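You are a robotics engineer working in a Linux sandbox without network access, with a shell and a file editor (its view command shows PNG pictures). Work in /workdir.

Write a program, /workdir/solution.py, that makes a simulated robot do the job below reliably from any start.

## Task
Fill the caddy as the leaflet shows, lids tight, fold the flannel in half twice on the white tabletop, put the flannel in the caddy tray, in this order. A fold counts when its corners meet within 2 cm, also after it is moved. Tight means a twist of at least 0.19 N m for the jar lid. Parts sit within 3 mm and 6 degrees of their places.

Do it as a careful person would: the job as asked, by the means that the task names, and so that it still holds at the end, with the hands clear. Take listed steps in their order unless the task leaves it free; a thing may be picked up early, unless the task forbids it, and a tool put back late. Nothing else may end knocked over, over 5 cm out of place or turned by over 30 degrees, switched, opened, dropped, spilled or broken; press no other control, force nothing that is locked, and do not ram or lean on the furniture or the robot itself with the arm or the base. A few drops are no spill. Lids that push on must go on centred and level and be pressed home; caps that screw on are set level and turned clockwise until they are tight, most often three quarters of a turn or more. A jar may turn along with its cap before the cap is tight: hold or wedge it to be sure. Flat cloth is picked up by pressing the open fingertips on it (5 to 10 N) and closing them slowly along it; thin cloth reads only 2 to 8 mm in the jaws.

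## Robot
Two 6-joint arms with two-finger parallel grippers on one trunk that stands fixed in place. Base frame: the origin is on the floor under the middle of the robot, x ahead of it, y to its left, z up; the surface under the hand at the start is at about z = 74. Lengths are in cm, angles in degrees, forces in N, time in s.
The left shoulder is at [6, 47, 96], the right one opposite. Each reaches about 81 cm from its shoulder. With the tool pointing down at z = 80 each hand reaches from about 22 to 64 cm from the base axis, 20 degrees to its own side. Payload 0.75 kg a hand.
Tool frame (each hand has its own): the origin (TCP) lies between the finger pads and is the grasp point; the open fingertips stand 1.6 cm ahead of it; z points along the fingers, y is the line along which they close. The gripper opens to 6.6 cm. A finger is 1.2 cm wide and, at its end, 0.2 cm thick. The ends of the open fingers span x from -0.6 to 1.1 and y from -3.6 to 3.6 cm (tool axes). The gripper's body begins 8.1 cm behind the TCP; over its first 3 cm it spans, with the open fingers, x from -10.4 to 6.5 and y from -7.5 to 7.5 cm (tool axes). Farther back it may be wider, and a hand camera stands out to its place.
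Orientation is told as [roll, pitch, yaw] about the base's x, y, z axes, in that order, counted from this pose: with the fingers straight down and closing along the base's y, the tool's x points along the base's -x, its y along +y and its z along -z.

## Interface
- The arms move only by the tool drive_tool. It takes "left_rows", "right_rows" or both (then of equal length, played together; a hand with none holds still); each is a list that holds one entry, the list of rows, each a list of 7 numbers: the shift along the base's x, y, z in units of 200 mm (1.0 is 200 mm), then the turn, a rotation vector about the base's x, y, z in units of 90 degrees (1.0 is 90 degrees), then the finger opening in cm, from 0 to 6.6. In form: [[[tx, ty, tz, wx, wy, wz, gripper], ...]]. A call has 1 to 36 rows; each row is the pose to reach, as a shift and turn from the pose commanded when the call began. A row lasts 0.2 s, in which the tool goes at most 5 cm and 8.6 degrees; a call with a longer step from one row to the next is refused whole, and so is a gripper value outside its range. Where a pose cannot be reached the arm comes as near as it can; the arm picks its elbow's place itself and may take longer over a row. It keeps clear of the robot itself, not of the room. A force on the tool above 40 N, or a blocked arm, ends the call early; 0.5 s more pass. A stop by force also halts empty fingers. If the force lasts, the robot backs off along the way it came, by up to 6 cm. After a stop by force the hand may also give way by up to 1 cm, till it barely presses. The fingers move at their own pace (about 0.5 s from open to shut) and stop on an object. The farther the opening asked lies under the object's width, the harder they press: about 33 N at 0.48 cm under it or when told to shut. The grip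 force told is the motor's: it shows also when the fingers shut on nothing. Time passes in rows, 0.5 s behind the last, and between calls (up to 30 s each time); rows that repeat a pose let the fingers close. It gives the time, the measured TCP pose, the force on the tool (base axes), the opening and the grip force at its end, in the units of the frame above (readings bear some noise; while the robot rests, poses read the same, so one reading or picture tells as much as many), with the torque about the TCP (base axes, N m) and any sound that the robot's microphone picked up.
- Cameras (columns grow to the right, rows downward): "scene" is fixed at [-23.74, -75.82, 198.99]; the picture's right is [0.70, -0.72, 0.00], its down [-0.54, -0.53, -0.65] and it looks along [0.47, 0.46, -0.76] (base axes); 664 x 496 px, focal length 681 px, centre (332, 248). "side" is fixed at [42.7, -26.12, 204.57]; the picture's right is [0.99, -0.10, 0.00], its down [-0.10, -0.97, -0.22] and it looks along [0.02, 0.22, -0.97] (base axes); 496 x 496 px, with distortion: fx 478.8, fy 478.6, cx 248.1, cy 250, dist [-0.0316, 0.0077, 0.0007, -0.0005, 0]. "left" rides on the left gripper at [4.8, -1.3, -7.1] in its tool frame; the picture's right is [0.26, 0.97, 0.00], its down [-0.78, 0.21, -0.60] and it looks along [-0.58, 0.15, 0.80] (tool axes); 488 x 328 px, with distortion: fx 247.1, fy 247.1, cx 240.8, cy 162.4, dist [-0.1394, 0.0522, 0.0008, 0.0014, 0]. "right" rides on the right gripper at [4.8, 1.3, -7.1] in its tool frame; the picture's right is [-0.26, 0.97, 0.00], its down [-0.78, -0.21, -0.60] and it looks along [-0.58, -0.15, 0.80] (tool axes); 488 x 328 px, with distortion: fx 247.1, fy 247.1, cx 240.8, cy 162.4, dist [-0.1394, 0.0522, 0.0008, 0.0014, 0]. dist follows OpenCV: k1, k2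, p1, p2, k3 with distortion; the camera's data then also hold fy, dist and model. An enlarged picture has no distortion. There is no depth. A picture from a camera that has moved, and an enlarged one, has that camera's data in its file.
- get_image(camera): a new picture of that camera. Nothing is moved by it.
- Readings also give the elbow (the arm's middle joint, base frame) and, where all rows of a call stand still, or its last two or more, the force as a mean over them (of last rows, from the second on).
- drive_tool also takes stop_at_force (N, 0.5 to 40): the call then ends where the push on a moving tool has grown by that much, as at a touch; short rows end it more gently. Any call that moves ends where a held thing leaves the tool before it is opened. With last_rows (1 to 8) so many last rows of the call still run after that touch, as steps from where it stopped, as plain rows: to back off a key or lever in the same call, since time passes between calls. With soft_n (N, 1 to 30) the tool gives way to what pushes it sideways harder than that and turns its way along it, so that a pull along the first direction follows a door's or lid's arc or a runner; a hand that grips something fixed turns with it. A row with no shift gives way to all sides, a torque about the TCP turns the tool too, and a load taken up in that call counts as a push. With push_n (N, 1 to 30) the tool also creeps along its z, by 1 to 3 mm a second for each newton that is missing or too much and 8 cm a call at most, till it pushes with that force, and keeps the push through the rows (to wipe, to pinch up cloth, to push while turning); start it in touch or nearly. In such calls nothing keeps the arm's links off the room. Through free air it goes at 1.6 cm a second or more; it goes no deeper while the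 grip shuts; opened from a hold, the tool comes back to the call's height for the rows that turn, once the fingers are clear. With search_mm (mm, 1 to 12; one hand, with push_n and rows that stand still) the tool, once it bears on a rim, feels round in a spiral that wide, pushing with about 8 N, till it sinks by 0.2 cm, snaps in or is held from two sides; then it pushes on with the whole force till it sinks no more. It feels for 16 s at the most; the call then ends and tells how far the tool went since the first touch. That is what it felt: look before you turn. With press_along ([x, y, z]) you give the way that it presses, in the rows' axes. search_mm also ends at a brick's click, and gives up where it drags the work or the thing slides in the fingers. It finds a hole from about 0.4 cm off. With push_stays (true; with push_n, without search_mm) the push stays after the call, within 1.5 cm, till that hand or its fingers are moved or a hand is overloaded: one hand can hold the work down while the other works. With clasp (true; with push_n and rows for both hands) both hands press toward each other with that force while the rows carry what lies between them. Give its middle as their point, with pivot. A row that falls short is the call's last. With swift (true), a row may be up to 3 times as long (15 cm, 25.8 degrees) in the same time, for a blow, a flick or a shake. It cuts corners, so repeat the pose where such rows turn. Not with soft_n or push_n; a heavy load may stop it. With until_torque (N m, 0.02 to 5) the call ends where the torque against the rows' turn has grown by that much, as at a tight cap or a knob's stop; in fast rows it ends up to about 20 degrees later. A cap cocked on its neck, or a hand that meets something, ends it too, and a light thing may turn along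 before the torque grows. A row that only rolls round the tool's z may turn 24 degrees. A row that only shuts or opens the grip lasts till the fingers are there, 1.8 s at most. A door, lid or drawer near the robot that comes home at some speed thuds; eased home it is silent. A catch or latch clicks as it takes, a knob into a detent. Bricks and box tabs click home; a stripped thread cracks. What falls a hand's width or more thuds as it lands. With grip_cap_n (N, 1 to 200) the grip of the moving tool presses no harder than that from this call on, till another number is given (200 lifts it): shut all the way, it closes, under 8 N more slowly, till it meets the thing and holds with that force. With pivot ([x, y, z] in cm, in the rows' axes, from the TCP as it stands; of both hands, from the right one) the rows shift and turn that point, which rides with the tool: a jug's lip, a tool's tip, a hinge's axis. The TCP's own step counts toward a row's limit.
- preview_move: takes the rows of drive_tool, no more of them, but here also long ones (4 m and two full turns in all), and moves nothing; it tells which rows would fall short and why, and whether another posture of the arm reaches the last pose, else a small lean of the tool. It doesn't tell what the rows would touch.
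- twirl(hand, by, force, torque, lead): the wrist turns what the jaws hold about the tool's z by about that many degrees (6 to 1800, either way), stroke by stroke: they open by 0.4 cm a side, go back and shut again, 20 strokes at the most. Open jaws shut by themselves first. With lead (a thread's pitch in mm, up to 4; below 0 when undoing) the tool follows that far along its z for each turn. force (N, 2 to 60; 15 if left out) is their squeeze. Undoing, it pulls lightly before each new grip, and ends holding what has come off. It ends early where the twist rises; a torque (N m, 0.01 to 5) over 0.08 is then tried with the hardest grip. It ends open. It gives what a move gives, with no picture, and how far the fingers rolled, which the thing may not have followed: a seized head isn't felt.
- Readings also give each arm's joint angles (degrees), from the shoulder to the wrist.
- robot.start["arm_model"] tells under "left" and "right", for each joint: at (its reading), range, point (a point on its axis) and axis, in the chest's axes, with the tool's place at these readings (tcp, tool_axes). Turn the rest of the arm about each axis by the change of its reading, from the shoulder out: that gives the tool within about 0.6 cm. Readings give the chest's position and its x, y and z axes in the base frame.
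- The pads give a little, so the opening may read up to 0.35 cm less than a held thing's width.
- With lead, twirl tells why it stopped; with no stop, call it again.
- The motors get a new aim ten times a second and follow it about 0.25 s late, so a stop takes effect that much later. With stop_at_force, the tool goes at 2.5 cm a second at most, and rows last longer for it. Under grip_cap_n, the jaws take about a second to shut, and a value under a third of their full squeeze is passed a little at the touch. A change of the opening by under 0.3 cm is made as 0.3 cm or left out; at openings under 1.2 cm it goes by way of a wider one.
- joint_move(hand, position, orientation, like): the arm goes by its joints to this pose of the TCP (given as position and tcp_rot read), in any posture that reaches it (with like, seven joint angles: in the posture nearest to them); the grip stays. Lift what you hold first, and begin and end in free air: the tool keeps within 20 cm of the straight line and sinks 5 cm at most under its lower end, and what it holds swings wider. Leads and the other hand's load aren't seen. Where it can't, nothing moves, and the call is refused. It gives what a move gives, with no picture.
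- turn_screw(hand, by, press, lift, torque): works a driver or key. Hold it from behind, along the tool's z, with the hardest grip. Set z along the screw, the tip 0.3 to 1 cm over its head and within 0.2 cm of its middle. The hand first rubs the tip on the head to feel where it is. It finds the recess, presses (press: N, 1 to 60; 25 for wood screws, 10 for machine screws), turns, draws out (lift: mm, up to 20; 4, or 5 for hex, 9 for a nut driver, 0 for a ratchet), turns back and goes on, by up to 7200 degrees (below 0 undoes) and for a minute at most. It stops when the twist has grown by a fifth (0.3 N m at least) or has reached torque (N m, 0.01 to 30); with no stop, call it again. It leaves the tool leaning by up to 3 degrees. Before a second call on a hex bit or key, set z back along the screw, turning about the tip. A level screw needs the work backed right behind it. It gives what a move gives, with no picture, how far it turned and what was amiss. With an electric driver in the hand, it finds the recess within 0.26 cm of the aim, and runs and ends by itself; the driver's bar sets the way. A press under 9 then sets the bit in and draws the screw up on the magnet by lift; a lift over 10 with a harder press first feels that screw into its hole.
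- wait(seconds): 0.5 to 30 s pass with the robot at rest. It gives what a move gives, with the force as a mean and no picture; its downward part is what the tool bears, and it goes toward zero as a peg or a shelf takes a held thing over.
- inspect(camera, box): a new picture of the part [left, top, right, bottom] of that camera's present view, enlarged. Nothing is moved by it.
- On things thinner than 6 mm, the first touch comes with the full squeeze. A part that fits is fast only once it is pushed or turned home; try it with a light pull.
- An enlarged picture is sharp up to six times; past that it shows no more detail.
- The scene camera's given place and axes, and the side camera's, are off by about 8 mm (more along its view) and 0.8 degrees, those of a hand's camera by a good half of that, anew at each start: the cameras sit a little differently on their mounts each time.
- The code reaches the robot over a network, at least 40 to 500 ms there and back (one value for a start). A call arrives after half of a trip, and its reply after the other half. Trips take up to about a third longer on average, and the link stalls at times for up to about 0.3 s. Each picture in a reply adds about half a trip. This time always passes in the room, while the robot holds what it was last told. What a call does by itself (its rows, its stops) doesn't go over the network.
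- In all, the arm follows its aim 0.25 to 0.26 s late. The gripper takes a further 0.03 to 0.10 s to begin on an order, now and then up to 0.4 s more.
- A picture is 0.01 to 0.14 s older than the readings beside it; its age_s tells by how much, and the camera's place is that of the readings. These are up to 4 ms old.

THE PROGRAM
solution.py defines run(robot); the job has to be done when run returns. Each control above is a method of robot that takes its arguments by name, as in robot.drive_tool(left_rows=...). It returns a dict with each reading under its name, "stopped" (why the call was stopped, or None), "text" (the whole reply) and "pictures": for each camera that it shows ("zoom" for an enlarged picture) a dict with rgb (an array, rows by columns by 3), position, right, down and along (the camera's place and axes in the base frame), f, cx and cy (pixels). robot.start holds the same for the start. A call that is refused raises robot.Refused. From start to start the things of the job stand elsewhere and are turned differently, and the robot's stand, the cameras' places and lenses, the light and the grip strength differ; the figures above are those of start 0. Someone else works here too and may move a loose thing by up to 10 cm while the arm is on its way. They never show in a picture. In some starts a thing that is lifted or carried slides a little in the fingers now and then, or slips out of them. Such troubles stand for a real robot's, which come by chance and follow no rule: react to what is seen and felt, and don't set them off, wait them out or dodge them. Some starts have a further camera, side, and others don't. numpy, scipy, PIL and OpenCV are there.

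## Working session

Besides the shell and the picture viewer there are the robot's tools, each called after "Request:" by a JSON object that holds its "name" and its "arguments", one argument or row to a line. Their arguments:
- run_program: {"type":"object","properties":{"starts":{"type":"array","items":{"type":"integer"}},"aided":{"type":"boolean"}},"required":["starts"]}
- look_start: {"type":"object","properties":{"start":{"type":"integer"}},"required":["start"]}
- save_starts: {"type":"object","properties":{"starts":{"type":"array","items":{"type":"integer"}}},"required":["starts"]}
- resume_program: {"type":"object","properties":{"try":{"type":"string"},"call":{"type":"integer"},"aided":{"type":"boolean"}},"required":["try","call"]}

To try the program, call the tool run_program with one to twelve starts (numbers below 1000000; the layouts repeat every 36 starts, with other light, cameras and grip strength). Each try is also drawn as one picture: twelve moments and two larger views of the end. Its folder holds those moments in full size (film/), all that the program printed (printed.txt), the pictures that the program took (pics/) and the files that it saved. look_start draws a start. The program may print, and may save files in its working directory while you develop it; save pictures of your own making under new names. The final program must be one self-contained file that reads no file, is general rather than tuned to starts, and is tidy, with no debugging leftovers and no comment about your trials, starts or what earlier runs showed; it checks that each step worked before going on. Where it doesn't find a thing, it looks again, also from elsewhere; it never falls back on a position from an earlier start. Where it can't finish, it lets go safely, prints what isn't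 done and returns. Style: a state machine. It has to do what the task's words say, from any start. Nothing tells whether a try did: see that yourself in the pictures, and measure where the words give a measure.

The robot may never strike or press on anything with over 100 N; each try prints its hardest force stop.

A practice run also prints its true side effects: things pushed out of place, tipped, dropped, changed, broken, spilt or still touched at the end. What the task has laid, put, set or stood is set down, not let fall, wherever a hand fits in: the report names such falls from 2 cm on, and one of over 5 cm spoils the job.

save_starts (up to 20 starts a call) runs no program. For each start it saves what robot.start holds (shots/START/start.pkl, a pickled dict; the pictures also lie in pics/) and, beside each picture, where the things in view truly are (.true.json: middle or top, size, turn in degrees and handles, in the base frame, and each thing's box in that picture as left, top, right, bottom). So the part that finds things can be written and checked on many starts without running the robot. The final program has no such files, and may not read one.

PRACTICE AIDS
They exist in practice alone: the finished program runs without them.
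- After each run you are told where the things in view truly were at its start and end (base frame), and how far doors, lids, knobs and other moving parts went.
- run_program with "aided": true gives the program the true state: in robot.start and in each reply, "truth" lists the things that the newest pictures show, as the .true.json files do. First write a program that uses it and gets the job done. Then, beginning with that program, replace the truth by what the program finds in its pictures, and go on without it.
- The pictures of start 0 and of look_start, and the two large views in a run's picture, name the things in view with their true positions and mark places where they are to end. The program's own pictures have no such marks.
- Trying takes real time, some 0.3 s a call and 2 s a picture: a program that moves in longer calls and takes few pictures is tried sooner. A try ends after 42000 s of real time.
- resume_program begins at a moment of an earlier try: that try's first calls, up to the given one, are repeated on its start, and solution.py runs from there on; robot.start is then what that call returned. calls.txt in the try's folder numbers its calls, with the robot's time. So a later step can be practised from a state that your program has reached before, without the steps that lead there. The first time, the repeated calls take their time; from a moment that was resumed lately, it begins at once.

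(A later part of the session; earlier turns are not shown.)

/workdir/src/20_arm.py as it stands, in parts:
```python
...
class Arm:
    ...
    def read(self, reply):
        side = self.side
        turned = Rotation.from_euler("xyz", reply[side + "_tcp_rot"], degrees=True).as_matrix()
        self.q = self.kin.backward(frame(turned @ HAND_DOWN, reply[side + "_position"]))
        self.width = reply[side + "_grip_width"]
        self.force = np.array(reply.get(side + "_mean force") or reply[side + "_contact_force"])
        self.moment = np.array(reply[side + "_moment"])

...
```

```bash
cd /workdir; cat dev/tq38.py; python3 dev/tq38.py 161 162 172 173 | cut -c1-150; grep -a "^RES\|^STOP" runs/174_start10063/debug.txt | sed 's/  */ /g'; grep -n "def spin" -A8 dev/*.py | head -12; grep -n "def torques" -A8 src/15*
```

```text
import glob,re,sys,numpy as np
for d in sorted(sum((glob.glob('runs/%s_*'%r) for r in sys.argv[1:]),[])):
    R=[]
    for l in open(d+'/debug.txt'):
        if l.startswith('bear') and ' 24.0 tau' in l:
            v=[float(x) for x in re.findall(r'-?\d+\.?\d*',l)]
            if len(v)==11: R.append(v)
    if len(R)<12: continue
    R=np.array(R); rel=np.degrees(np.unwrap(np.radians(R[:,9]))); hard=R[:,0]>40; t=rel>rel[-1]-6; t&=np.roll(t,1); 
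    b=hard&(rel<rel[-1]-25); p=hard&t
    print(d[-5:],'turn %.0f base %.2f plateau %.2f rise %.2f n %d force %.0f push %.0f z %.2f'%(rel[-1]-rel[0],R[b,2].mean(),R[p,2].mean(),R[p,2].mean()-R[b,2].mean(),p.sum(),R[p,5].mean(),R[p,0].mean(),R[p,8].mean()),'slip %.2f'%(np.abs(np.diff(np.degrees(np.unwrap(np.radians(R[:,10])))))[p[1:]].mean()/24))
10021 turn 510 base 0.03 plateau 0.23 rise 0.20 n 5 force 30 push 49 z 0.16 slip 0.67
10022 turn 508 base 0.11 plateau 0.37 rise 0.26 n 6 force 30 push 51 z 0.02 slip 0.90
10023 turn 507 base 0.07 plateau 0.29 rise 0.22 n 7 force 29 push 49 z 0.11 slip 0.91
10024 turn 508 base 0.03 plateau 0.24 rise 0.21 n 7 force 28 push 49 z 0.00 slip 0.93
10025 turn 512 base 0.08 plateau 0.35 rise 0.27 n 6 force 29 push 52 z -0.01 slip 0.88
10026 turn 505 base 0.10 plateau 0.32 rise 0.22 n 7 force 29 push 52 z 0.04 slip 0.93
10027 turn 511 base -0.03 plateau 0.22 rise 0.25 n 2 force 31 push 45 z 0.11 slip 0.92
10028 turn 509 base 0.10 plateau 0.33 rise 0.23 n 6 force 29 push 51 z 0.09 slip 0.87
10029 turn 509 base 0.14 plateau 0.36 rise 0.22 n 6 force 29 push 49 z 0.00 slip 0.91
10030 turn 505 base 0.10 plateau 0.29 rise 0.19 n 6 force 29 push 50 z -0.03 slip 0.91
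10031 turn 535 base 0.06 plateau 0.28 rise 0.22 n 5 force 29 push 46 z 0.06 slip 0.92
10032 turn 510 base -0.00 plateau 0.23 rise 0.23 n 4 force 30 push 48 z 0.18 slip 0.89
10033 turn 567 base 0.08 plateau 0.39 rise 0.31 n 4 force 32 push 45 z 0.03 slip 0.91
10034 turn 506 base 0.01 plateau 0.21 rise 0.20 n 15 force 28 push 49 z 0.13 slip 0.91
10035 turn 506 base 0.03 plateau 0.23 rise 0.20 n 7 force 29 push 51 z 0.09 slip 0.92
10036 turn 511 base 0.10 plateau 0.32 rise 0.22 n 4 force 30 push 48 z 0.01 slip 0.92
10037 turn 555 base 0.03 plateau 0.36 rise 0.33 n 3 force 32 push 42 z 0.11 slip 0.89
10038 turn 504 base 0.03 plateau 0.23 rise 0.20 n 7 force 28 push 50 z 0.03 slip 0.92
10039 turn 508 base 0.04 plateau 0.24 rise 0.20 n 7 force 29 push 49 z 0.08 slip 0.92
10041 turn 511 base -0.02 plateau 0.24 rise 0.27 n 6 force 29 push 45 z -0.03 slip 0.91
10042 turn 509 base 0.08 plateau 0.32 rise 0.24 n 7 force 30 push 45 z 0.12 slip 0.90
10043 turn 506 base 0.09 plateau 0.29 rise 0.20 n 7 force 29 push 48 z 0.06 slip 0.92
10044 turn 506 base 0.13 plateau 0.36 rise 0.23 n 6 force 29 push 50 z -0.05 slip 0.90
10047 turn 508 base 0.03 plateau 0.20 rise 0.17 n 20 force 28 push 48 z -0.04 slip 0.92
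10048 turn 506 base 0.03 plateau 0.25 rise 0.22 n 7 force 29 push 50 z 0.13 slip 0.92
10049 turn 513 base 0.07 plateau 0.23 rise 0.16 n 6 force 28 push 44 z 0.06 slip 0.94
10050 turn 534 base 0.05 plateau 0.24 rise 0.19 n 5 force 29 push 46 z -0.01 slip 0.93
10051 turn 509 base 0.08 plateau 0.23 rise 0.16 n 6 force 28 push 47 z 0.08 slip 0.92
10052 turn 508 base 0.09 plateau 0.21 rise 0.12 n 6 force 28 push 45 z 0.07 slip 0.94
10054 turn 507 base 0.04 plateau 0.20 rise 0.16 n 20 force 29 push 50 z 0.05 slip 0.92
10055 turn 505 base 0.05 plateau 0.23 rise 0.18 n 8 force 29 push 47 z 0.16 slip 0.92
10056 turn 542 base 0.08 plateau 0.31 rise 0.24 n 3 force 30 push 52 z -0.01 slip 0.92
10057 turn 510 base 0.02 plateau 0.26 rise 0.24 n 5 force 30 push 47 z 0.05 slip 0.91
10059 turn 513 base 0.07 plateau 0.30 rise 0.22 n 6 force 30 push 48 z 0.02 slip 0.91
10060 turn 507 base 0.05 plateau 0.24 rise 0.18 n 7 force 29 push 51 z 0.04 slip 0.93
10062 turn 532 base 0.07 plateau 0.28 rise 0.21 n 5 force 30 push 49 z 0.02 slip 0.90
10063 turn 526 base -0.02 plateau 0.16 rise 0.18 n 255 force 28 push 48 z 0.13 slip 0.92
10064 turn 507 base 0.10 plateau 0.30 rise 0.20 n 6 force 30 push 43 z 0.01 slip 0.92
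10065 turn 528 base 0.14 plateau 0.36 rise 0.22 n 5 force 30 push 49 z -0.01 slip 0.91
10066 turn 540 base 0.09 plateau 0.26 rise 0.17 n 2 force 27 push 41 z 0.08 slip 0.83
10067 turn 507 base 0.03 plateau 0.28 rise 0.25 n 7 force 29 push 46 z 0.02 slip 0.93
10068 turn 540 base 0.02 plateau 0.22 rise 0.20 n 5 force 30 push 45 z 0.19 slip 0.90
RES 0 (0, 0) [ 0.04 -0.2 0.15 -1.17 3.26 -0.09 0.01 0.99] max 5.25 last [-0.01 -0.01 1.01] [42.9, -26.7, 75.5] (215.0, -38.0)
RES 29 (0, 0) [ 0.16 -0.45 -0.57 28.96 29.37 0.03 0.02 -0.01] max 32.14 last [ 0.08 0.12 -0.03] [42.9, -26.7, 75.5] (222.0, 11.0)
RES 34 (0, 0) [ 0.17 -1.09 -1.35 32.56 32.71 0.03 0.03 -0.01] max 35.46 last [ 0.11 -0.02 -0.02] [42.9, -26.7, 75.5] (224.0, 58.0)
RES 30 (8, 0) [ 0.2 -5.89 -1.92 28.85 29.58 0.06 0.09 -0.01] max 31.93 last [0.23 0.09 0.01] [42.9, -26.7, 75.5] (229.0, 111.0)
RES 30 (-8, 0) [ 0.18 2.95 1.64 27.95 28.72 -0.2 0.58 0.01] max 30.49 last [-0.17 2.17 0.06] [42.9, -26.7, 75.5] (229.0, -118.0)
RES 30 (0, 8) [ 0.17 -1.75 -2.25 27.95 28.43 0.01 0.24 -0.01] max 30.08 last [0.4 1.09 0.02] [42.9, -26.7, 75.5] (229.0, -31.0)
RES 30 (0, -8) [ 0.16 -2.17 0.46 29.42 29.9 -0.03 0.01 -0.01] max 32.33 last [ 0.15 0.07 -0.02] [42.9, -26.7, 75.5] (229.0, 17.0)
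RES 30 (0, 13) [ 0.21 0.4 -3.14 29.31 29.65 0.09 0.09 -0.02] max 33.81 last [0.31 0.58 0. ] [42.9, -26.7, 75.5] (229.0, 96.0)
dev/cl19.py:8:def spine_of(robot,eyes,v):
dev/cl19.py-9-    O=carry(eyes.M,robot.truth['flannel']['corners']); O=O[np.argsort(O@v)]; d=unit(at_height(O[2]-O[3],0)); n=np.cross(d,UP); n*=np.sign(n@v); return at_height(O[2:].mean(0),74),n
dev/cl19.py-10-def slide_packet(rig,arm,p0,h0,p1,h1,lean=12,F=5,stay=False):
dev/cl19.py-11-    def R(p,h): return min((hand_rotation(h+s,rad(lean),arm.bearing(p)) for s in (0,math.pi)),key=lambda R:abs(arm.joints_for(tip_at(R,p))[5]))
dev/cl19.py-12-    def level(R): y=R[:,1]; return turn(swing(y,unit(at_height(y,0))))@R
dev/cl19.py-13-    R0=level(R(p0,h0)); R1=rot_z(h1-h0)@R0; rig.move(arm,tip_pose(R0,p0+10*UP)); hold,a=land(rig,{arm:(R0,p0)},6.6,F,74.3); z=a[arm][2]
dev/cl19.py-14-    press_on(rig,{arm:[arm.joints_for(tip_pose(rot_z((h1-h0)*u)@R0,at_height(p0+(p1-p0)*u,z))) for u in np.linspace(0,1,16)]},F)
dev/cl19.py-15-    if not stay: rise(rig,{arm:arm.q+arm.lag},8)
dev/cl19.py-16-def scoop(robot,rig,eyes,e,v,lean=58,w=5.0,F=2,steps=(-.3,1.0,3.0,5.5)):
--
dev/show.py:17:def spin(robot):
dev/show.py-18-    T=robot.truth
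44:    def torques(self, q, force, point=None):
45-        """Joint torques (N m) from a force (N) at a point of the hand."""
46-        pose, axes, pivots = self.chain(q)
47-        point = pose[:3, 3] if point is None else point
48-        return (axes * np.cross((point - pivots) / 100, force)).sum(1)
```

```bash
cd /workdir; for r in 172_start10053 173_start10061 162_start10039; do echo == $r; head -4 runs/$r/printed.txt | cut -c1-200; done; echo; grep -a -i "leav\|left the\|slip\|lost\|not in the fingers" runs/1[4-7]*_start*/printed.txt | cut -c1-190 | head -30; cat src/60_handling.py
```

```text
== 172_start10053
seat: stopped in row 12 (right hand): the held thing left the tool; the commanded pose is now the measured one
seat: the sieve is not in the jaws
seat: the sieve is not where it was
seat: the sieve is not where it was
== 173_start10061
hand_over: stopped in row 8 (left hand): the held thing left the tool; the commanded pose is now the measured one
hand_over: stopped in row 24 (left hand): the held thing left the tool; the commanded pose is now the measured one
hand_over: the sieve is not in the jaws
hand_over: the sieve is not in the jaws
== 162_start10039
seat: stopped in row 5 (right hand): the held thing left the tool; the commanded pose is now the measured one
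survey: not found: bottle
survey: not found: bottle
survey: not found: bottle

runs/145_start3603/printed.txt:seat: stopped in row 21 (right hand): the held thing left the tool; the commanded pose is now the measured one
runs/162_start10035/printed.txt:hand_over: stopped in row 3 (left hand): the held thing left the tool; the commanded pose is now the measured one
runs/162_start10039/printed.txt:seat: stopped in row 5 (right hand): the held thing left the tool; the commanded pose is now the measured one
runs/172_start10053/printed.txt:seat: stopped in row 12 (right hand): the held thing left the tool; the commanded pose is now the measured one
runs/173_start10061/printed.txt:hand_over: stopped in row 8 (left hand): the held thing left the tool; the commanded pose is now the measured one
runs/173_start10061/printed.txt:hand_over: stopped in row 24 (left hand): the held thing left the tool; the commanded pose is now the measured one
# ---------------------------------------------------------------- handling the parts

PAD = np.array([0.0, 0.0, 0.9])
Plan = namedtuple("Plan", "score lean pick_yaw place_yaw")

# What a part is set into or onto, and the height of that rim above the part's seat.
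HOSTS = {SIEVE: (JAR, 5.2), LID: (JAR, 1.1), CAP: (BOTTLE, 1.3)}


def grasp_pose(part, foot, yaw, lean):
    """The hand's pose for holding an upright part; lean tips the hand about its closing axis."""
    rotation = hand_rotation(yaw, lean)
    return frame(rotation, foot + (part.hold + 0.7 + 0.5 * math.sin(abs(lean))) * UP - rotation @ PAD)


def opening_for(part, room):
    return min(Arm.OPEN, part.width + 2 * room)


class Handler:
    """Picks parts up and sets them down on the table."""

    def __init__(self, rig, eyes, bench, scout):
        self.rig, self.eyes, self.bench, self.scout = rig, eyes, bench, scout
        self.held = None
        self.way_back = None
        self.on_top = None
        self.failed_picks = []
        self.aims = {part: np.array([{LID: -0.04, CAP: 0.0}.get(part, 0.04), -0.02]) for part in PARTS}

    def best_yaw(self, arm, part, foot, lean, obstacles):
        """The score and yaw of the hand's freest approach to a part that stands there."""
        options = [(-9.0, 0.0)]
        for turned in np.radians(np.arange(-150, 151, 15)):
            yaw = arm.bearing(foot) + turned
            pose = grasp_pose(part, foot, yaw, lean)
            if arm.reaches(pose, 28) and arm.reaches(shifted(pose, 11 * UP), 15):
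                gap = min(hand_gap(carry(inverse(pose), obstacles), opening_for(part, 0.8)),
                          self.bench.room_gap(pose), 1.8)
                failures = sum(tried[:2] == (arm, part) and length(tried[2] - foot) < 2 and abs(tried[3] - yaw) < 0.6
                               for tried in self.failed_picks)
                options.append((gap - 0.15 * abs(turned) - 1.5 * abs(lean) - 0.6 * failures, yaw))
        return max(options)

    def around_seat(self, part):
        return self.bench.obstacles([part, SIEVE, *HOSTS.get(part, ())[:1]], False)

    def plan(self, arm, part, source, target=None):
        """The best way for a hand to take the part from source to a spot on the table or to its seat."""
        around = self.bench.obstacles([part])
        there = around if target is not None else self.around_seat(part)
        plans = []
        for lean in np.radians([0] if part in (SIEVE, LID) and target is None else [0, 12, -12, 24, -24]):
            scores, yaws = zip(self.best_yaw(arm, part, source, lean, around),
                               self.best_yaw(arm, part, self.bench.seat(part) if target is None else target, lean, there))
            plans.append(Plan(min(scores), lean, *yaws))
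            if min(scores) > 1.2:
                break
        return max(plans)

    def staging(self, part):
        """A spot where the left hand can leave the part for the right one, and the left hand's plan."""
        options = []
        for spot in self.bench.free_spots(part)[:60:3]:
            plan = self.plan(self.rig.left, part, self.bench.loose[part], spot)
            options.append((min(plan.score, self.plan(self.rig.right, part, spot).score), -len(options), spot, plan))
            if options[-1][0] > 0.9:
                break
        if not options or max(options)[0] < -0.3:
            raise Trouble(f"no way to hand the {part.name} over")
        return max(options)[2:]

    def grip(self, arm, part, plan):
        """Close the fingers on the part, after a close look has shown where exactly it stands."""
        rig, foot = self.rig, self.bench.loose[part]
        above = (part.top - part.hold + 2.0) * UP
        self.failed_picks.append((arm, part, foot, plan.pick_yaw))
        self.scout.park(rig.other(arm))
        self.scout.travel(arm, shifted(grasp_pose(part, foot, plan.pick_yaw, plan.lean), above), grip=Arm.OPEN)
        view = self.eyes.look(arm.side, foot + part.top / 2 * UP, part.radius + part.top / 4 + 1.5)
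        fit = fit_standing(view, part, foot, 1.2, 0.4)
        dbg('pick', arm.side, part.name, np.array(plan), 'fit', fit.pose[:3, 3] - foot, fit.support, fit.count)  #dbg
        show('pick', view, part, fit.pose)  #dbg
        if not convinces(fit, part, True):
            raise Trouble(f"the {part.name} is not where it was")
        foot = view.on_level(view.project(fit.pose[:3, 3]), max(fit.pose[2, 3], TABLE_Z - 0.25))
        self.bench.put(part, foot)
        goal = grasp_pose(part, foot, plan.pick_yaw, plan.lean)
        rig.move(arm, shifted(goal, above - 0.8 * UP), pace=1.0, grip=opening_for(part, 0.8))
        rig.move(arm, shifted(goal, 0.5 * UP), pace=1.3)
        miss = rig.settle(arm, goal, PAD[2], 0.1, 3)
        rig.set_grip(arm, part.width - 0.3, 4)
        rig.set_grip(arm, 0.0)
        dbg('gripped', arm.width, miss, arm.place - goal[:3, 3])  #dbg
        if abs(arm.width - part.width + 0.15) > 0.45:
            raise Trouble(f"the {part.name} is not in the jaws")
        self.held = inverse(arm.pose) @ frame(None, foot)
        self.held[1, 3] = 0.0
        self.way_back = (arm, part, foot, plan._replace(place_yaw=plan.pick_yaw))
        del self.bench.loose[part]

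    def lift(self, arm, part):
        self.rig.move(arm, shifted(arm.pose, 2.5 * UP), pace=1.2)
        self.check_hold(arm, part, self.eyes.look(arm.side))
        self.failed_picks.pop()

    def check_hold(self, arm, part, view):
        """Measure how the part sits in the fingers; it may have slid since the last look."""
        if arm.width < 0.3:
            raise Trouble(f"the {part.name} slipped out of the fingers")
        pad = arm.pose @ frame(None, PAD)

        def refit(pose, reaches):
            return fit_model([view], part.edges, lambda v: pad @ nudge([*v, 0.0]) @ inverse(pad) @ pose,
                             [0.2, 0.08, 0.3, 0.7, 2.0], reaches)

        before = arm.pose @ self.held
        fit = refit(before, (14, 9, 6, 4, 3, 2))
        dbg('hold', part.name, arm.width, fit.values, fit.spread, fit.support, fit.count)  #dbg
        if fit.support < 0.75:
            slid = max((fit_model([view], part.edges, lambda v, s=slide: before @ frame(None, v - s * UP),
                                  [0.04, 0.04, 0.2], (6, 4, 2)) for slide in np.arange(0, 2.5, 0.4)), key=merit)
            if before[2, 3] - slid.pose[2, 3] > 0.35:
                dbg('SLID', part.name, before[2, 3] - slid.pose[2, 3], merit(fit), merit(slid), merit(refit(slid.pose, (9, 6, 4, 3, 2))))  #dbg
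                slid = refit(slid.pose, (9, 6, 4, 3, 2))
                fit = slid if merit(slid) > 1.3 * merit(fit) else fit
        show('hold', view, part, fit.pose)  #dbg
        if fit.support > 0.4 and fit.count > 12:
            self.held = inverse(arm.pose) @ fit.pose
        elif abs(arm.width - part.width + 0.15) > 0.45:
            raise Trouble(f"the {part.name} has shifted in the fingers")

    def back_off(self, arm, part):
        """Lift the part off what it has met, and measure how far, in degrees, that has swung it between the fingers."""
        self.rig.move(arm, shifted(arm.pose, 1.5 * UP), shifted(arm.pose, 6.0 * UP), pace=1.2)
        view, before = self.eyes.look(arm.side), arm.pose @ self.held
        pivot = frame(arm.pose[:3, :3], carry(before, part.pivot * UP))

        def refit(angle):
            return fit_model([view], part.edges,
                             lambda v: pivot @ nudge([*v[:4], angle + v[4], 0.0]) @ inverse(pivot) @ before,
                             [0.06, 0.04, 0.1, 0.5, 2.0], (4, 3, 2))

        angle, fit = max(((angle, refit(angle)) for angle in range(-24, 25, 3)),
                         key=lambda item: merit(item[1]) - 0.03 * abs(item[0]))
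        dbg('swing', part.name, angle + fit.values[4], fit.values[:4], fit.support, fit.count)  #dbg
        tell(self.rig.robot, self.eyes, NAME[part])  #dbg
        show('swing', view, part, fit.pose)  #dbg
        if fit.support < 0.35:
            raise Trouble(f"the {part.name} has shifted in the fingers")
        self.held = inverse(arm.pose) @ fit.pose
        return angle + fit.values[4]

    def look_past(self, arm, part):
        """A picture in which the held part is measured and then ruled out."""
        view = self.eyes.look(arm.side)
        self.check_hold(arm, part, view)
        view.hide(carry(arm.pose @ self.held, part.outline), 3)
        return view

    def hand_for(self, foot, plan):
        """The hand's pose that stands the held part upright on that point."""
        rotation = hand_rotation(plan.place_yaw, plan.lean)
        tilt = swing(rotation @ self.held[:3, 2], UP)
        if length(tilt) > math.radians(1.5):
            rotation = turn(tilt) @ rotation
        return frame(rotation, foot - rotation @ self.held[:3, 3])

    def bring(self, arm, foot, plan):
        """Carry the held part, clear of all others, until its foot is at that point."""
        goal = self.hand_for(foot, plan)
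        self.scout.travel(arm, goal, goal[2, 3] - foot[2] + TABLE_Z + 12.0, pace=3.0)

    def let_go(self, arm, part, room):
        """Ease the force off, open the fingers a little and draw them straight up, off the part."""
        opening = opening_for(part, room)
        self.rig.play({arm: np.linspace(arm.q + arm.lag, arm.at_ease, 4)[1:]})
        self.held = None
        for _ in range(3):
            if not self.rig.play({arm: [arm.at_ease] * 4}, {arm: np.linspace(min(arm.width + 0.3, opening), opening, 3)}):
                break
        self.rig.move(arm, shifted(arm.pose, (part.top - part.hold + 2.5) * UP), pace=1.3)

    def ground(self, arm, goal, force, pace):
        """Lower the held part to the goal, and on until it bears; returns how far the hand stays above the goal."""
        for depth in np.arange(0.2, 3.2, 0.3):
            above = self.rig.press(arm, shifted(goal, -depth * UP), force, pace)
            if above > -0.04 or arm.force[2] > 6.5:
                break
        return above - depth

    def set_down(self, arm, part, spot, plan):
        self.bring(arm, spot + 2.0 * UP, plan)
        self.check_hold(arm, part, self.eyes.look(arm.side))
        goal = self.hand_for(spot, plan)
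        self.rig.move(arm, shifted(goal, 0.6 * UP), pace=0.8)
        self.ground(arm, goal, 3.0, 0.3)
        dbg('set_down', arm.place[2] - goal[2, 3], arm.force)  #dbg
        self.bench.put(part, carry(arm.pose, self.held[:3, 3]))
        self.let_go(arm, part, 0.8)

    def put_back(self):
        """Stand a part that is still in the fingers where it was taken from."""
        if self.held is not None and self.way_back[0].width > max(self.way_back[0].grip, 0.3):
            self.set_down(*self.way_back)
        self.held = None
```

```bash
cd /workdir; cat src/37_parts.py src/50_bench.py src/55_scout.py
```

```text
# ---------------------------------------------------------------- the loose parts

class Part:
    """A round part, described from the middle of its foot upward.

    Each entry of the profile is a radius, a height and the material of the
    surface up to the next entry (None where its look varies). The fingertips
    hold it at the height hold, where the jaws read width; between them it can
    swing about the height pivot.
    """

    def __init__(self, name, colour, hold, width, *profile):
        self.name, self.colour, self.hold, self.width = name, colour, hold, width
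        self.radii, self.heights = np.array([entry[:2] for entry in profile], float).T
        self.heights += 1e-3 * np.arange(len(profile))
        self.materials = np.array([entry[2] or "?" for entry in profile[:-1]] + [""])
        self.radius, self.top = self.radii.max(), self.heights.max()
        self.pivot = self.heights[np.isclose(2 * self.radii, width)].max()
        levels = np.linspace(0, len(profile) - 1, 4 * len(profile) - 3)
        rings = {(round(np.interp(k, range(len(profile)), self.radii), 1),
                  round(2 * np.interp(k, range(len(profile)), self.heights)) / 2) for k in levels}
        self.skin = np.vstack([with_height(circle(round(5 * r) + 4) * r, min(z, self.top)) for r, z in sorted(rings)])
        self.outline = np.vstack([with_height(circle(10) * 1.06 * r, z)
                                  for r, z in zip(self.radii, self.heights) if r > 0.5])

    def first_hit(self, eye, points):
        """For rays from the eye: where they meet the part (1 is at the point), and what material."""
        rise, way = np.diff(self.heights), (points - eye)[:, None]
        slope = np.diff(self.radii) / rise
        r0, r1 = self.radii[:-1] + slope * (eye[2] - self.heights[:-1]), slope * way[..., 2]
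        a, b = (way[..., :2] ** 2).sum(-1) - r1 ** 2, way[..., :2] @ eye[:2] - r0 * r1
        square = b * b - a * (eye[:2] @ eye[:2] - r0 ** 2)
        far = (np.multiply.outer([-1, 1], np.sqrt(np.maximum(square, 0))) - b) / np.where(a == 0, 1e-9, a)
        share = (eye[2] + far * way[..., 2] - self.heights[:-1]) / rise
        far = np.where((square >= 0) & (share >= 0) & (share <= 1), far, np.inf).min(0)
        return far.min(1), self.materials[np.where(np.isfinite(far.min(1)), far.argmin(1), -1)]

    def contours(self, eye):
        """Points, with their tangents, on the profile's circles and on the outlines of its walls."""
        points, along = [], []
        for k, (r, z) in enumerate(zip(self.radii, self.heights)):
            if r > 0.2:
                ring = circle(round(16 * r) + 16)
                points.append(with_height(ring * r, z))
                along.append(np.cross(UP, with_height(ring, 0.0)))
            if k and abs(z - self.heights[k - 1]) > 0.4:
                slope = (r - self.radii[k - 1]) / (z - self.heights[k - 1])
                cosine = (r + slope * (eye[2] - z)) / max(length(eye[:2]), 1e-6)
                for side in (-1, 1) if abs(cosine) < 1 else ():
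                    out = toward(heading(eye) + side * math.acos(cosine))
                    ends = out * self.radii[k - 1:k + 1, None] + UP * self.heights[k - 1:k + 1, None]
                    line = np.linspace(*ends, round(3 * length(ends[1] - ends[0])) + 3)[1:-1]
                    points.append(line)
                    along.append(np.tile(unit(ends[1] - ends[0]), (len(line), 1)))
        return np.vstack(points), np.vstack(along)

    def edges(self, view, pose, lowest=0.0):
        """The part's edges, from that height up, that this camera can see."""
        eye = carry(inverse(pose), view.eye)
        points, along = self.contours(eye)
        across, distance = unit(np.cross(along, points - eye)), length(points - eye)
        pixel = across * (distance / view.focal[0])[:, None]
        (inner, outer), further = ([self.first_hit(eye, points + side * step * pixel)[1] for side in (-1, 1)]
                                   for step in (0.2, 1.2))
        keep = (((self.first_hit(eye, points)[0] - 1) * distance > -0.1) & (inner != outer)
                & (inner == further[0]) & (outer == further[1]) & (inner != "?") & (outer != "?")
                & (points[:, 2] >= lowest))
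        swap = inner == ""
        return Edges(points[keep], along[keep], np.where(swap[:, None], -across, across)[keep],
                     np.where(swap, outer, inner)[keep], np.where(swap, inner, outer)[keep])


JAR = Part("jar", "shade", 2.8, 5.2,
           (0, 0, "grey"), (2.52, 0, "grey"), (2.6, 0.1, "grey"), (2.6, 4.35, "white"), (2.42, 4.6, "grey"),
           (2.42, 5.6, "white"), (2.17, 5.6, "grey"), (2.17, 0.3, "grey"), (0, 0.3, None))
SIEVE = Part("sieve", "red", 3.8, 1.36,
             (0, 0, "red"), (1.85, 0, "red"), (1.93, 1.4, "red"), (1.8, 1.47, "red"), (0.3, 0.3, "red"),
             (0.3, 3.45, "red"), (0.68, 3.45, "red"), (0.68, 4.6, "red"), (0.58, 4.7, "red"), (0, 4.7, None))
LID = Part("lid", "deep teal", 0.35, 5.6,
           (0, 0, "teal"), (2.8, 0, "teal"), (2.8, 1.4, "teal"), (2.7, 1.5, "teal"), (0, 1.5, None))
BOTTLE = Part("bottle", "deep blue", 4.6, 3.2,
              (0, 0, "blue"), (1.5, 0, "blue"), (1.6, 0.12, "blue"), (1.6, 2.9, None), (1.6, 5.9, "blue"),
              (1.6, 6.9, "blue"), (1.48, 7.25, "blue"), (1.15, 7.55, "blue"), (0.8, 7.6, "light"),
              (0.8, 8.3, "light"), (0.3, 8.3, "light"), (0.24, 9.0, "light"), (0, 9.0, None))
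CAP = Part("cap", "deep yellow", 0.45, 2.2,
           (0, 0, "yellow"), (1.1, 0, "yellow"), (1.1, 1.78, "yellow"), (0.98, 1.9, "yellow"), (0, 1.9, None))
LOUPE = Part("loupe", "black", 3.2, 4.1,
             (0, 0, "slate"), (1.5, 0, "slate"), (1.5, 1.75, None), (1.5, 2.25, "slate"), (1.52, 2.4, "slate"),
             (2.05, 4.3, "slate"), (2.0, 4.4, "slate"), (1.85, 4.4, None), (0, 1.0, None))
BRUSH = Part("brush", "lit beech", 3.4, 1.6,
             (0, 0, "beech"), (0.7, 0, "beech"), (0.8, 0.15, "beech"), (0.8, 5.4, "beech"), (0.68, 5.85, None),
             (0.66, 7.15, "black"), (0.82, 9.0, "black"), (0, 9.1, None))
PARTS = (JAR, SIEVE, LID, BOTTLE, CAP, LOUPE, BRUSH)


def colour_blobs(view, part):
    """Places of patches that have the part's colour and about its size; stout cores first, then the largest."""
    mask = (view.material(part.colour) * view.clear > 0.5).astype(np.uint8)
    span = max(3, round(0.8 * part.radius * view.focal[0] / max(view.eye[2] - TABLE_Z, 10.0)))
    whole, found = part.radius * (2 * part.top + math.pi * part.radius), []
    for patches in (cv2.morphologyEx(mask, cv2.MORPH_OPEN, cv2.getStructuringElement(cv2.MORPH_ELLIPSE, (span, span))),
                    cv2.morphologyEx(mask, cv2.MORPH_CLOSE, np.ones((3, 3), np.uint8))):
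        _, _, stats, middles = cv2.connectedComponentsWithStats(patches)
        places = view.on_level(middles[1:], TABLE_Z + part.top / 2)
        areas = stats[1:, cv2.CC_STAT_AREA] * (length(places - view.eye) / view.focal[0]) ** 2
        found += [places[k] for k in np.argsort(-areas) if 0.02 * whole < areas[k] < 2.5 * whole
                  and all(length(places[k] - other) > 0.5 for other in found)]
    return found


def fit_standing(view, part, place, doubt, height_doubt=0.12):
    """Fit the upright part near a place that is off by up to doubt cm."""
    pose = frame(None, place)
    reach = view.focal[0] * doubt / length(place + part.top / 2 * UP - view.eye)
    if reach > 8:
        middle = place + part.top / 2 * UP
        shift = best_shift(view, pose, part.edges(view, pose), reach)
        pose = shifted(pose, view.on_level(view.project(middle) + shift, middle[2]) - middle)
    reaches = [r for r in (12, 8, 5) if r < reach / 2] + [4, 3, 2]
    return fit_model([view], part.edges, lambda v: shifted(pose, v), [1.0, 1.0, height_doubt], reaches)


def convinces(fit, part, expected=False):
    """Whether enough of the part's edges were found; shadows easily pass for the white jar's."""
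    return fit.support > (0.27 if expected else 0.58 if part is JAR else 0.42) and fit.count >= (60 if part is JAR else 15)


def merit(fit):
    return fit.support * fit.count ** 0.5
# ---------------------------------------------------------------- what stands where

# Where each part's foot belongs, in the caddy's frame.
SEATS = {part: np.array([*HOLES[hole][:2], HOLE_FLOOR + rise]) for part, hole, rise in (
    (JAR, "jar", 0.0), (SIEVE, "jar", 0.4), (LID, "jar", 4.5), (BOTTLE, "bottle", 0.0),
    (CAP, "bottle", 7.7), (LOUPE, "loupe", 0.0), (BRUSH, "brush", 0.0))}
CADDY_RIM = with_height(rectangle(CADDY_HALF, 30)[0], CADDY_TOP)

# The gripper's rail, bracket, camera and wrist as boxes (tool axes): lowest and highest x, half width, back and front z.
HAND_BOXES = ((-3.5, 3.5, 7.5, -12.0, -8.1), (-10.4, 0.0, 3.5, -14.0, -8.1), (2.5, 6.8, 3.7, -11.0, -6.0),
              (-4.0, 4.0, 4.0, -24.0, -8.1))
HAND_CORNERS = np.array([(x, side * y, z) for x, y, z in (
    (-10.4, 4, -8.1), (-10.4, 3, -14), (6.8, 4, -6), (-3, 7.5, -8.1), (3, 7.5, -8.1), (0, 4, 1.6)) for side in (-1, 1)])


def box_points(boxes, count):
    return np.array([point for low, high, half, back, front in boxes for point in itertools.product(
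        np.linspace(low, high, count), np.linspace(-half, half, count + 1), np.linspace(back, front, count))])


HAND_SKIN = box_points(HAND_BOXES, 4)

# What the robot keeps off its own platform and waist joints: rail, bracket, camera, open fingers and wrist.
GUARDED = box_points(((-1.1, 1.1, 6.7, -12.2, -7.6), (-10.4, 0.0, 3.5, -13.0, -9.3), (2.5, 4.8, 1.0, -11.0, -7.4),
                      (-1.1, 1.5, 4.8, -8.0, -1.8), (-3.0, 3.0, 3.0, -24.0, -9.0)), 6)
PLATFORM_EDGE, PLATFORM_TOP, WAIST_RADIUS = 19.4, 84.6, 10.0


def hand_gap(points, width):
    """How far the hand, open that wide, stays from points given in its own frame."""
    x, y, z = points[:, 0], np.abs(points[:, 1]), points[:, 2]
    low, high, thick = (np.interp(-z, -FINGER[:, 0], FINGER[:, k]) for k in (1, 2, 3))
    boxes = ((low, high, width / 2 + thick, -8.1, FINGER[0, 0]), *HAND_BOXES)
    return min(np.max([a - x, x - b, y - half, back - z, z - front], axis=0).min(initial=9.0)
               for a, b, half, back, front in boxes)


class Bench:
    """The parts' places, and a map of where the tabletop is bare or covered by the flannel."""

    STEP = 0.4

    def __init__(self, eyes):
        self.eyes = eyes
        self.loose = {}
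        self.seated = []
        self.grid = table_grid(self.STEP)
        self.bare = np.zeros(self.grid.shape[:2], bool)
        self.cloth = np.zeros(self.grid.shape[:2], bool)
        self.sharpness = np.zeros(self.grid.shape[:2])
        self.far = np.array([58.0, 63.0])

    def seat(self, part):
        return carry(self.eyes.caddy, SEATS[part])

    def standing(self, but=()):
        """Each known part with the place of its foot."""
        places = {**self.loose, **{part: self.seat(part) for part in self.seated}}
        return {part: place for part, place in places.items() if part not in but}

    def hide_parts(self, view, but=()):
        for part, place in self.standing(but).items():
            view.hide(part.outline + place)

    def caddy_rim(self):
        return carry(self.eyes.caddy, CADDY_RIM)

    def obstacles(self, but=(), caddy=True):
        return np.vstack([self.caddy_rim() if caddy else np.zeros((0, 3))]
                         + [part.skin + place for part, place in self.standing(but).items()])

    def room_gap(self, pose):
        """How far the hand stays inside the space above the things; far below zero if it meets the robot."""
        x, y, z = carry(pose, HAND_CORNERS).T
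        guarded = carry(pose, GUARDED)
        gap = min((guarded[:, ::2] - (PLATFORM_EDGE, PLATFORM_TOP)).max(1).min(),
                  *(length((guarded - arm.kin.shoulder)[:, :2]).min() - WAIST_RADIUS for arm in self.eyes.rig.arms))
        far = self.far[0] if self.eyes.caddy is None else max(self.far[0], self.caddy_rim()[:, 0].max() + 1.0)
        return -9.0 if gap < 0 else min((far + 0.3 * (z - TABLE_Z) - x).min() + 1.0, (self.far[1] - y).min() + 1.0,
                                        gap + 0.9)

    def chart(self, view):
        """Enter what a picture shows of the tabletop, where it shows it best."""
        uv = view.project(self.grid)
        sight = self.grid - view.eye
        sharpness = ((sample(view.clear, uv) > 0.99) * (unit(sight) @ view.pose[:3, 2] > 0.6)
                     * np.abs(sight[..., 2]) / length(sight) ** 2)
        better = sharpness > self.sharpness
        self.bare[better] = sample(view.material("table"), uv)[better] > 0.5
        self.cloth[better] = sample(view.material("purple"), uv)[better] > 0.5
        self.sharpness[better] = sharpness[better]

    def cloth_under(self, part):
        """The flannel's middle if the part's foot reaches onto the flannel as charted, else None."""
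        count, labels, stats, _ = cv2.connectedComponentsWithStats(self.cloth.astype(np.uint8))
        if count < 2:
            return None
        box = cv2.minAreaRect(self.grid[labels == 1 + stats[1:, cv2.CC_STAT_AREA].argmax(), :2].astype(np.float32))
        inside = cv2.pointPolygonTest(cv2.boxPoints(box), self.loose[part][:2].tolist(), True)
        dbg('UNDER', part.name, -inside - part.radius)  #dbg
        return at_height(box[0], TABLE_Z) if inside > -part.radius - self.STEP else None

    def detect(self, view, part):
        """The best fit of a loose, upright part anywhere in the picture, or None."""
        fits = []
        for place in [p for p in colour_blobs(view, part)
                      if self.may_stand_at(p) and angle_between(view.eye - p, UP) < 52][:8]:
            fit = fit_standing(view, part, at_height(place, TABLE_Z), 1.0 + part.top / 5)
            if convinces(fit, part) and self.may_stand_at(fit.pose[:3, 3]):
                fits.append(fit)
        return max(fits, key=merit, default=None)

    def may_stand_at(self, place):
        in_caddy = np.all(np.abs(carry(inverse(self.eyes.caddy), place)[:2]) < CADDY_HALF)
        return 18.0 < place[0] < 72.0 and -45.0 < place[1] < 68.0 and not in_caddy

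    def put(self, part, place):
        self.loose[part] = at_height(place, TABLE_Z)
        self.far = np.maximum(self.far, place[:2] + [part.radius + 2.0, 3.6])

    def free_spots(self, part):
        """Places where the part could stand within both hands' reach, the handiest first."""
        size = 2 * math.ceil((part.radius + 0.6) / self.STEP) + 1
        disc = cv2.getStructuringElement(cv2.MORPH_ELLIPSE, (size, size))
        bare = cv2.morphologyEx(self.bare.astype(np.uint8), cv2.MORPH_CLOSE, np.ones((3, 3), np.uint8))
        on_bare, on_top = (cv2.erode(mask, disc)[::3, ::3] > 0 for mask in (bare, bare | self.cloth))
        spots = self.grid[::3, ::3]
        reach = np.max([length((spots - arm.kin.shoulder)[..., :2]) for arm in self.eyes.rig.arms], axis=0)
        cost = np.maximum(reach, 54.0) + 0.05 * reach + 12.0 * ~on_bare + np.maximum(26.0 - spots[..., 0], 0)
        for other, place in self.standing([part]).items():
            cost += 3.0 * np.maximum(5.0 + other.radius + part.radius / 2 - length((spots - place)[..., :2]), 0)
        off_caddy = (np.abs(carry(inverse(self.eyes.caddy), spots)[..., :2]) - CADDY_HALF).max(-1)
        usable = on_top & (reach < 64.0) & (off_caddy > part.radius + 2.5)
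        return spots[usable][np.argsort(cost[usable])]
# ---------------------------------------------------------------- looking for things

class Scout:
    """Moves the cameras about to calibrate the arms and to find caddy and parts."""

    TRAVEL_Z = TABLE_Z + 14.5

    def __init__(self, rig, eyes, bench):
        self.rig, self.eyes, self.bench = rig, eyes, bench

    def travel(self, arm, goal, level=TRAVEL_Z, grip=None, pace=4.0):
        """Go to a pose, passing over the things with the TCP no lower than that level."""
        ends = [arm.drawn_in(shifted(pose, max(level - pose[2, 3], 0) * UP)) for pose in (arm.pose, goal)]
        goals = ends[:1] * bool(arm.place[2] < level - 0.5) + ends[1:] + [goal] * bool(goal[2, 3] < level)
        self.rig.move(arm, *goals, pace=pace, grip=grip)

    def park(self, arm):
        """Take a hand out of the other one's way."""
        place = np.array([30.0, 42.0, 102.0] if arm is self.rig.left else [28.0, -50.0, 102.0])
        if length(arm.place - place) > 3 and arm.place[1] * np.sign(place[1]) < 32:
            self.travel(arm, frame(hand_rotation(arm.bearing(place)), place), pace=4.5)

    def hover(self, arm, x, y, height):
        """Bring the camera as near above a point of the table as the arm gets; False if it cannot."""
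        yaw = math.radians(-15 if arm is self.rig.left else 15)
        target = np.array([x, y, TABLE_Z])
        for lean in np.radians([0, 10, 20, 30, 40]):
            pose = aim_camera(arm, hand_rotation(yaw, lean, arm.bearing(target)), target, height + 8.0, 0.36)
            if arm.reaches(pose, 36) and self.bench.room_gap(pose) > 0:
                if abs(y) < 25 or y * arm.kin.shoulder[1] < 0:
                    self.park(self.rig.other(arm))
                self.travel(arm, pose, pace=4.5)
                return True
        return False

    def overlook(self, arm, x, y, height=28.0):
        return self.eyes.look(arm.side) if self.hover(arm, x, y, height) else None

    def update(self, view, best):
        """Enter the parts that the picture shows better than best ({part: merit}) tells."""
        for part in PARTS:
            fit = None if part in self.bench.seated else self.bench.detect(view, part)
            if fit and merit(fit) > best.get(part, 0):
                best[part] = merit(fit)
                self.bench.put(part, fit.pose[:3, 3])

    def survey(self, wanted=PARTS):
        """Look over the table until the wanted parts are found, and chart it anew."""
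        left, right = self.rig.arms
        self.bench.sharpness[:] = 0
        best = {}
        lookouts = [(right, 27, -5), (right, 42, -5), (left, 27, 18), (left, 30, 42), (left, 41, 36), (left, 53, 33),
                    (left, 50, 50), (left, 36, 54), (left, 24, 34), (left, 48, 18), (left, 60, 42), (right, 28, -25),
                    (right, 54, -15)]
        for count, (arm, x, y) in enumerate(lookouts):
            if count >= 6 and all(part in best for part in wanted):
                break
            view = self.overlook(arm, x, y)
            if view:
                self.bench.chart(view)
                self.update(view, best)
                dbg('survey', arm.side, x, y, {p.name: round(m, 1) for p, m in best.items()})  #dbg
        missing = [part.name for part in wanted if part not in best]
        if missing:
            raise Trouble("not found: " + ", ".join(missing))

    def locate(self, arm, part):
        """Look from above where the part was last seen; failing that, everywhere."""
        best = {}
        view = self.overlook(arm, *self.bench.loose[part][:2], 20.0) if part in self.bench.loose else None
        if view:
            self.update(view, best)
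        if part not in best:
            self.survey([part])

    def caddy_view(self, view, guess, least=35):
        """Take the caddy's stand from a picture, if that many of its edges pin it down near the guess."""
        last, self.eyes.caddy = self.eyes.caddy, guess
        self.bench.hide_parts(view)
        fit = sight_caddy(view, guess, 4.0)
        dbg('caddy_view', fit.support, fit.count, table_values(fit.pose), fit.spread[[0, 1, 5]])  #dbg
        seen = (fit.support > 0.6 and fit.count > least and fit.spread[:2].max() < 0.6
                and angle_between(fit.pose[:3, 2], UP) < 7)
        self.eyes.caddy = table_pose(*table_values(fit.pose)) if seen else last
        return seen

    def caddy_unmoved(self, view):
        self.bench.hide_parts(view)
        fit = sight_caddy(view, self.eyes.caddy, 1.0)
        dbg('unmoved', fit.support, fit.count, fit.pose[:3, 3] - self.eyes.caddy[:3, 3])  #dbg
        return fit.support > 0.7 and fit.count > 12 and length(fit.pose[:2, 3] - self.eyes.caddy[:2, 3]) < 2.0

    def find_caddy(self, look=None, least=90, aside=0.0):
        """Search for the caddy anywhere on the right hand's side of the table, aiming that far to its right."""
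        arm, last = self.rig.right, self.eyes.caddy
        near = [] if last is None else [tuple(last[:2, 3])]
        for x, y in near + [(42, -28), (50, -22), (36, -36), (52, -36), (34, -18)]:
            if self.hover(arm, x, y - aside, 32.0):
                view = look() if look else self.eyes.look(arm.side)
                if self.caddy_view(view, search_caddy(view, last), least):
                    return
        raise Trouble("the caddy is not in sight")

    def calibrate(self):
        """Show the caddy to each hand's camera from many sides, and fit the arms to the pictures."""
        self.eyes.sightings = []
        self.find_caddy()
        for arm in (self.rig.right, self.rig.left):
            self.park(self.rig.other(arm))
            for pose in calibration_poses(arm, self.eyes.caddy, 8):
                self.rig.move(arm, pose, pace=4.5)
                radius, doubt = (26.0, 9.0) if self.eyes.count(arm) < 2 else (21.0, 5.0)
                view = self.eyes.look(arm.side, carry(self.eyes.caddy, 2 * UP), radius)
                self.eyes.note(arm, arm.q.copy(), view, doubt)
            self.eyes.reconcile()
            if self.eyes.count(arm) < 6 or self.eyes.count(self.rig.right) < 6:
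                raise Trouble("the pictures of the caddy do not agree")
```

```bash
cd /workdir; cat > dev/tq41.py <<'E'
import glob,re,sys,numpy as np
for d in sorted(sum((glob.glob('runs/%s_*'%r) for r in sys.argv[1:]),[])):
    s=open(d+'/debug.txt').read().replace('\n',' ').replace('[',' ').replace(']',' ')
    def g(p,n): 
        m=re.findall(p+r'((?:\s+-?\d+\.?\d*){%d})'%n,s); return np.array(m[-1].split(),float)
    try: i=g('INSETS',2); e=g('seen err',2); q=g('laid Q-tip',3); mr=g('missR',3); L=g(r'\| L Q-E',3); R=g(r'\| R Q-E',3); E=g(r'SPREAD \S+ Q-E',3); em=g('Emoved',2); c=g('CORNER',2); sp=g('end SPREAD',1)
    except IndexError: continue
    print(d[-5:],'ins',i.round(1),'err',e,'Qtip',q[:2],'mr',mr[:2],'Em',em,'seen',c.round(1),'L',L[:2],'end',E,sp,'pred %.1f'%(i[1]+q[1]+e[1]+mr[1]-em[1]))
E
python3 dev/tq41.py 162 172 173 | sed 's/  */ /g; s/\[ /[/g'
```

```text
10034 ins [11.3 1.9] err [0.2 0.7] Qtip [0.2 -2.2] mr [-0. 1.1] Em [1.4 0.8] seen [2.6 1.5] L [-4. 0.3] end [0.3 1. 0.5] [1.35] pred 0.7
10035 ins [12.5 2.2] err [0.7 -0. ] Qtip [-0.6 -1.1] mr [0. 0.7] Em [0.6 0.6] seen [2.7 1.8] L [-4.1 0.6] end [0. 1. 0.5] [1.32] pred 1.2
10036 ins [12.3 1.5] err [0.4 -0.2] Qtip [-0.1 -1. ] mr [-0.7 0.7] Em [0.8 0.4] seen [3.1 1.1] L [-4.8 -0.4] end [-0.9 0.9 1. ] [1.97] pred 0.6
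10037 ins [12.4 2. ] err [0.6 1. ] Qtip [-0.4 -2.2] mr [-0.3 0.4] Em [1.3 1.5] seen [2.8 1.6] L [-4.8 -1. ] end [-0.6 0.3 0.2] [0.95] pred -0.3
10038 ins [12.3 1.9] err [0.4 0.4] Qtip [-0.2 -1.4] mr [-0. 0.6] Em [0.9 -0.1] seen [3.2 1.5] L [-3.6 0.3] end [0.6 1.2 0.4] [1.63] pred 1.6
10041 ins [13.5 2.4] err [-0.2 -0.1] Qtip [0.2 -1.2] mr [-0.6 0.3] Em [1.9 1.9] seen [3. 2.8] L [-5.4 -1. ] end [-2.1 -0.5 1.2] [3.2] pred -0.5
10042 ins [12.2 2.2] err [0.3 -0.4] Qtip [-0.2 -1.6] mr [-0.6 1.1] Em [1. 0.9] seen [2.6 1.8] L [-4.7 0.3] end [-0.2 0.8 0.4] [1.41] pred 0.4
10043 ins [12.7 2.2] err [0.4 0.2] Qtip [-0.1 -1.2] mr [-0.3 0.6] Em [0.9 0.4] seen [2.8 1.8] L [-4.2 0.9] end [-0.2 1.1 0.4] [1.61] pred 1.4
10044 ins [11.3 2. ] err [0.3 -0.3] Qtip [0.2 -1.3] mr [0.1 0.9] Em [1.1 0.7] seen [2.6 1.6] L [-3.7 0.2] end [0.5 0.8 0.4] [1.18] pred 0.6
10047 ins [11.8 1.2] err [-0.6 0.4] Qtip [1. -1.4] mr [-1. 0.8] Em [0.9 0.5] seen [4.3 1.3] L [-4.1 -0.6] end [-2.3 0.1 2.4] [4.88] pred 0.5
10048 ins [10.8 1.7] err [-0.2 0.3] Qtip [0.7 -3. ] mr [0. 0.9] Em [1.6 1.2] seen [4.2 1.3] L [-4.1 -2. ] end [0.1 -0.5 0.5] [1.07] pred -1.3
10049 ins [10.4 1.7] err [0.4 -0.1] Qtip [0.1 -2.6] mr [-0.1 0.9] Em [1.7 1.3] seen [3.2 2.5] L [-3.2 -1.1] end [0.2 -0.5 0.5] [1.24] pred -1.4
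10050 ins [11.3 1.6] err [-0.2 -0.4] Qtip [0.4 -1.3] mr [-0.3 0.9] Em [1.5 1.1] seen [4.2 1.7] L [-4.2 -0.8] end [-0.2 0.5 0.4] [1.05] pred -0.3
10052 ins [11.6 1.5] err [-0.2 -0.1] Qtip [0.5 -1.8] mr [-0.8 1. ] Em [0.8 0.2] seen [4.7 1.4] L [-4.7 -1. ] end [-1.3 -0.4 1.1] [2.94] pred 0.4
10054 ins [12.3 1.4] err [0.3 0.2] Qtip [0. -1.8] mr [-0.8 0.8] Em [1. -0.5] seen [4.4 1.4] L [-4.2 -0.4] end [-1.2 -0.6 1.2] [2.98] pred 1.1
10055 ins [12.1 1.7] err [-0.5 1.5] Qtip [-4.6 2.3] mr [0.2 1. ] Em [0.9 0.8] seen [4. 3.2] L [-8.4 5.7] end [-7.9 5.8 2.6] [16.46] pred 5.7
10056 ins [11.2 1.5] err [0. -0.1] Qtip [0.3 -2.1] mr [-0.4 0.9] Em [1. 0.9] seen [4.1 1. ] L [-3.8 -1.3] end [-0.9 -0.7 0.4] [1.6] pred -0.7
10057 ins [11.5 1.8] err [0.2 -0.1] Qtip [0.3 -2.3] mr [-0.1 0.7] Em [0.5 0.4] seen [3.1 2. ] L [-3. -1.] end [1.1 -0.5 0.4] [1.56] pred -0.3
10059 ins [11.5 1.8] err [-0.2 0.2] Qtip [0.4 -2.1] mr [-0.4 0.8] Em [0.7 0.6] seen [4.1 1.5] L [-4.1 -0.5] end [0.1 -0.5 0.7] [1.64] pred 0.1
10060 ins [11.8 1.9] err [0.3 0.1] Qtip [-0.1 -1.6] mr [-0.6 1.1] Em [1.8 0. ] seen [4.2 2.4] L [-4.1 -0.2] end [-0.6 -0.6 1.4] [4.47] pred 1.5
10062 ins [11.8 1.8] err [-0.1 -0.2] Qtip [0.4 -2. ] mr [-0.5 1. ] Em [0.9 0.4] seen [3.2 2.6] L [-3.5 -0.5] end [-0.3 -0.6 1.1] [3.74] pred 0.2
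10064 ins [11.2 1.8] err [0.4 -0.5] Qtip [0.1 -2. ] mr [-0.5 0.7] Em [0.8 1. ] seen [4.6 0.7] L [-4.4 -2.1] end [-1. -0.9 0.6] [2.4] pred -1.1
10065 ins [11.5 1.7] err [-0.2 -0.7] Qtip [0.4 -1.8] mr [-0.1 0.8] Em [0.7 0.3] seen [3.7 2.3] L [-3.8 -0.6] end [-0.6 -0.4 0.5] [1.27] pred -0.3
10066 ins [11.9 1.4] err [-0.4 -0.1] Qtip [0.3 -1.9] mr [-0.9 0.7] Em [1. 0.2] seen [4. 1.8] L [-4.2 -1.1] end [0.1 -0.5 0.4] [1.71] pred -0.1
10067 ins [11.5 1.8] err [-0.7 -0.3] Qtip [0.8 -2.2] mr [-0.5 0.8] Em [0.2 0. ] seen [3.8 1.4] L [-3.9 -1.4] end [0.2 -0.8 0.5] [1.4] pred 0.1
10068 ins [11.3 1.5] err [0.1 0.7] Qtip [0.4 -3. ] mr [-0.4 1.1] Em [0.7 0.6] seen [3.8 2. ] L [-3.9 -0.9] end [0.4 -0.2 0.4] [1.14] pred -0.3
```

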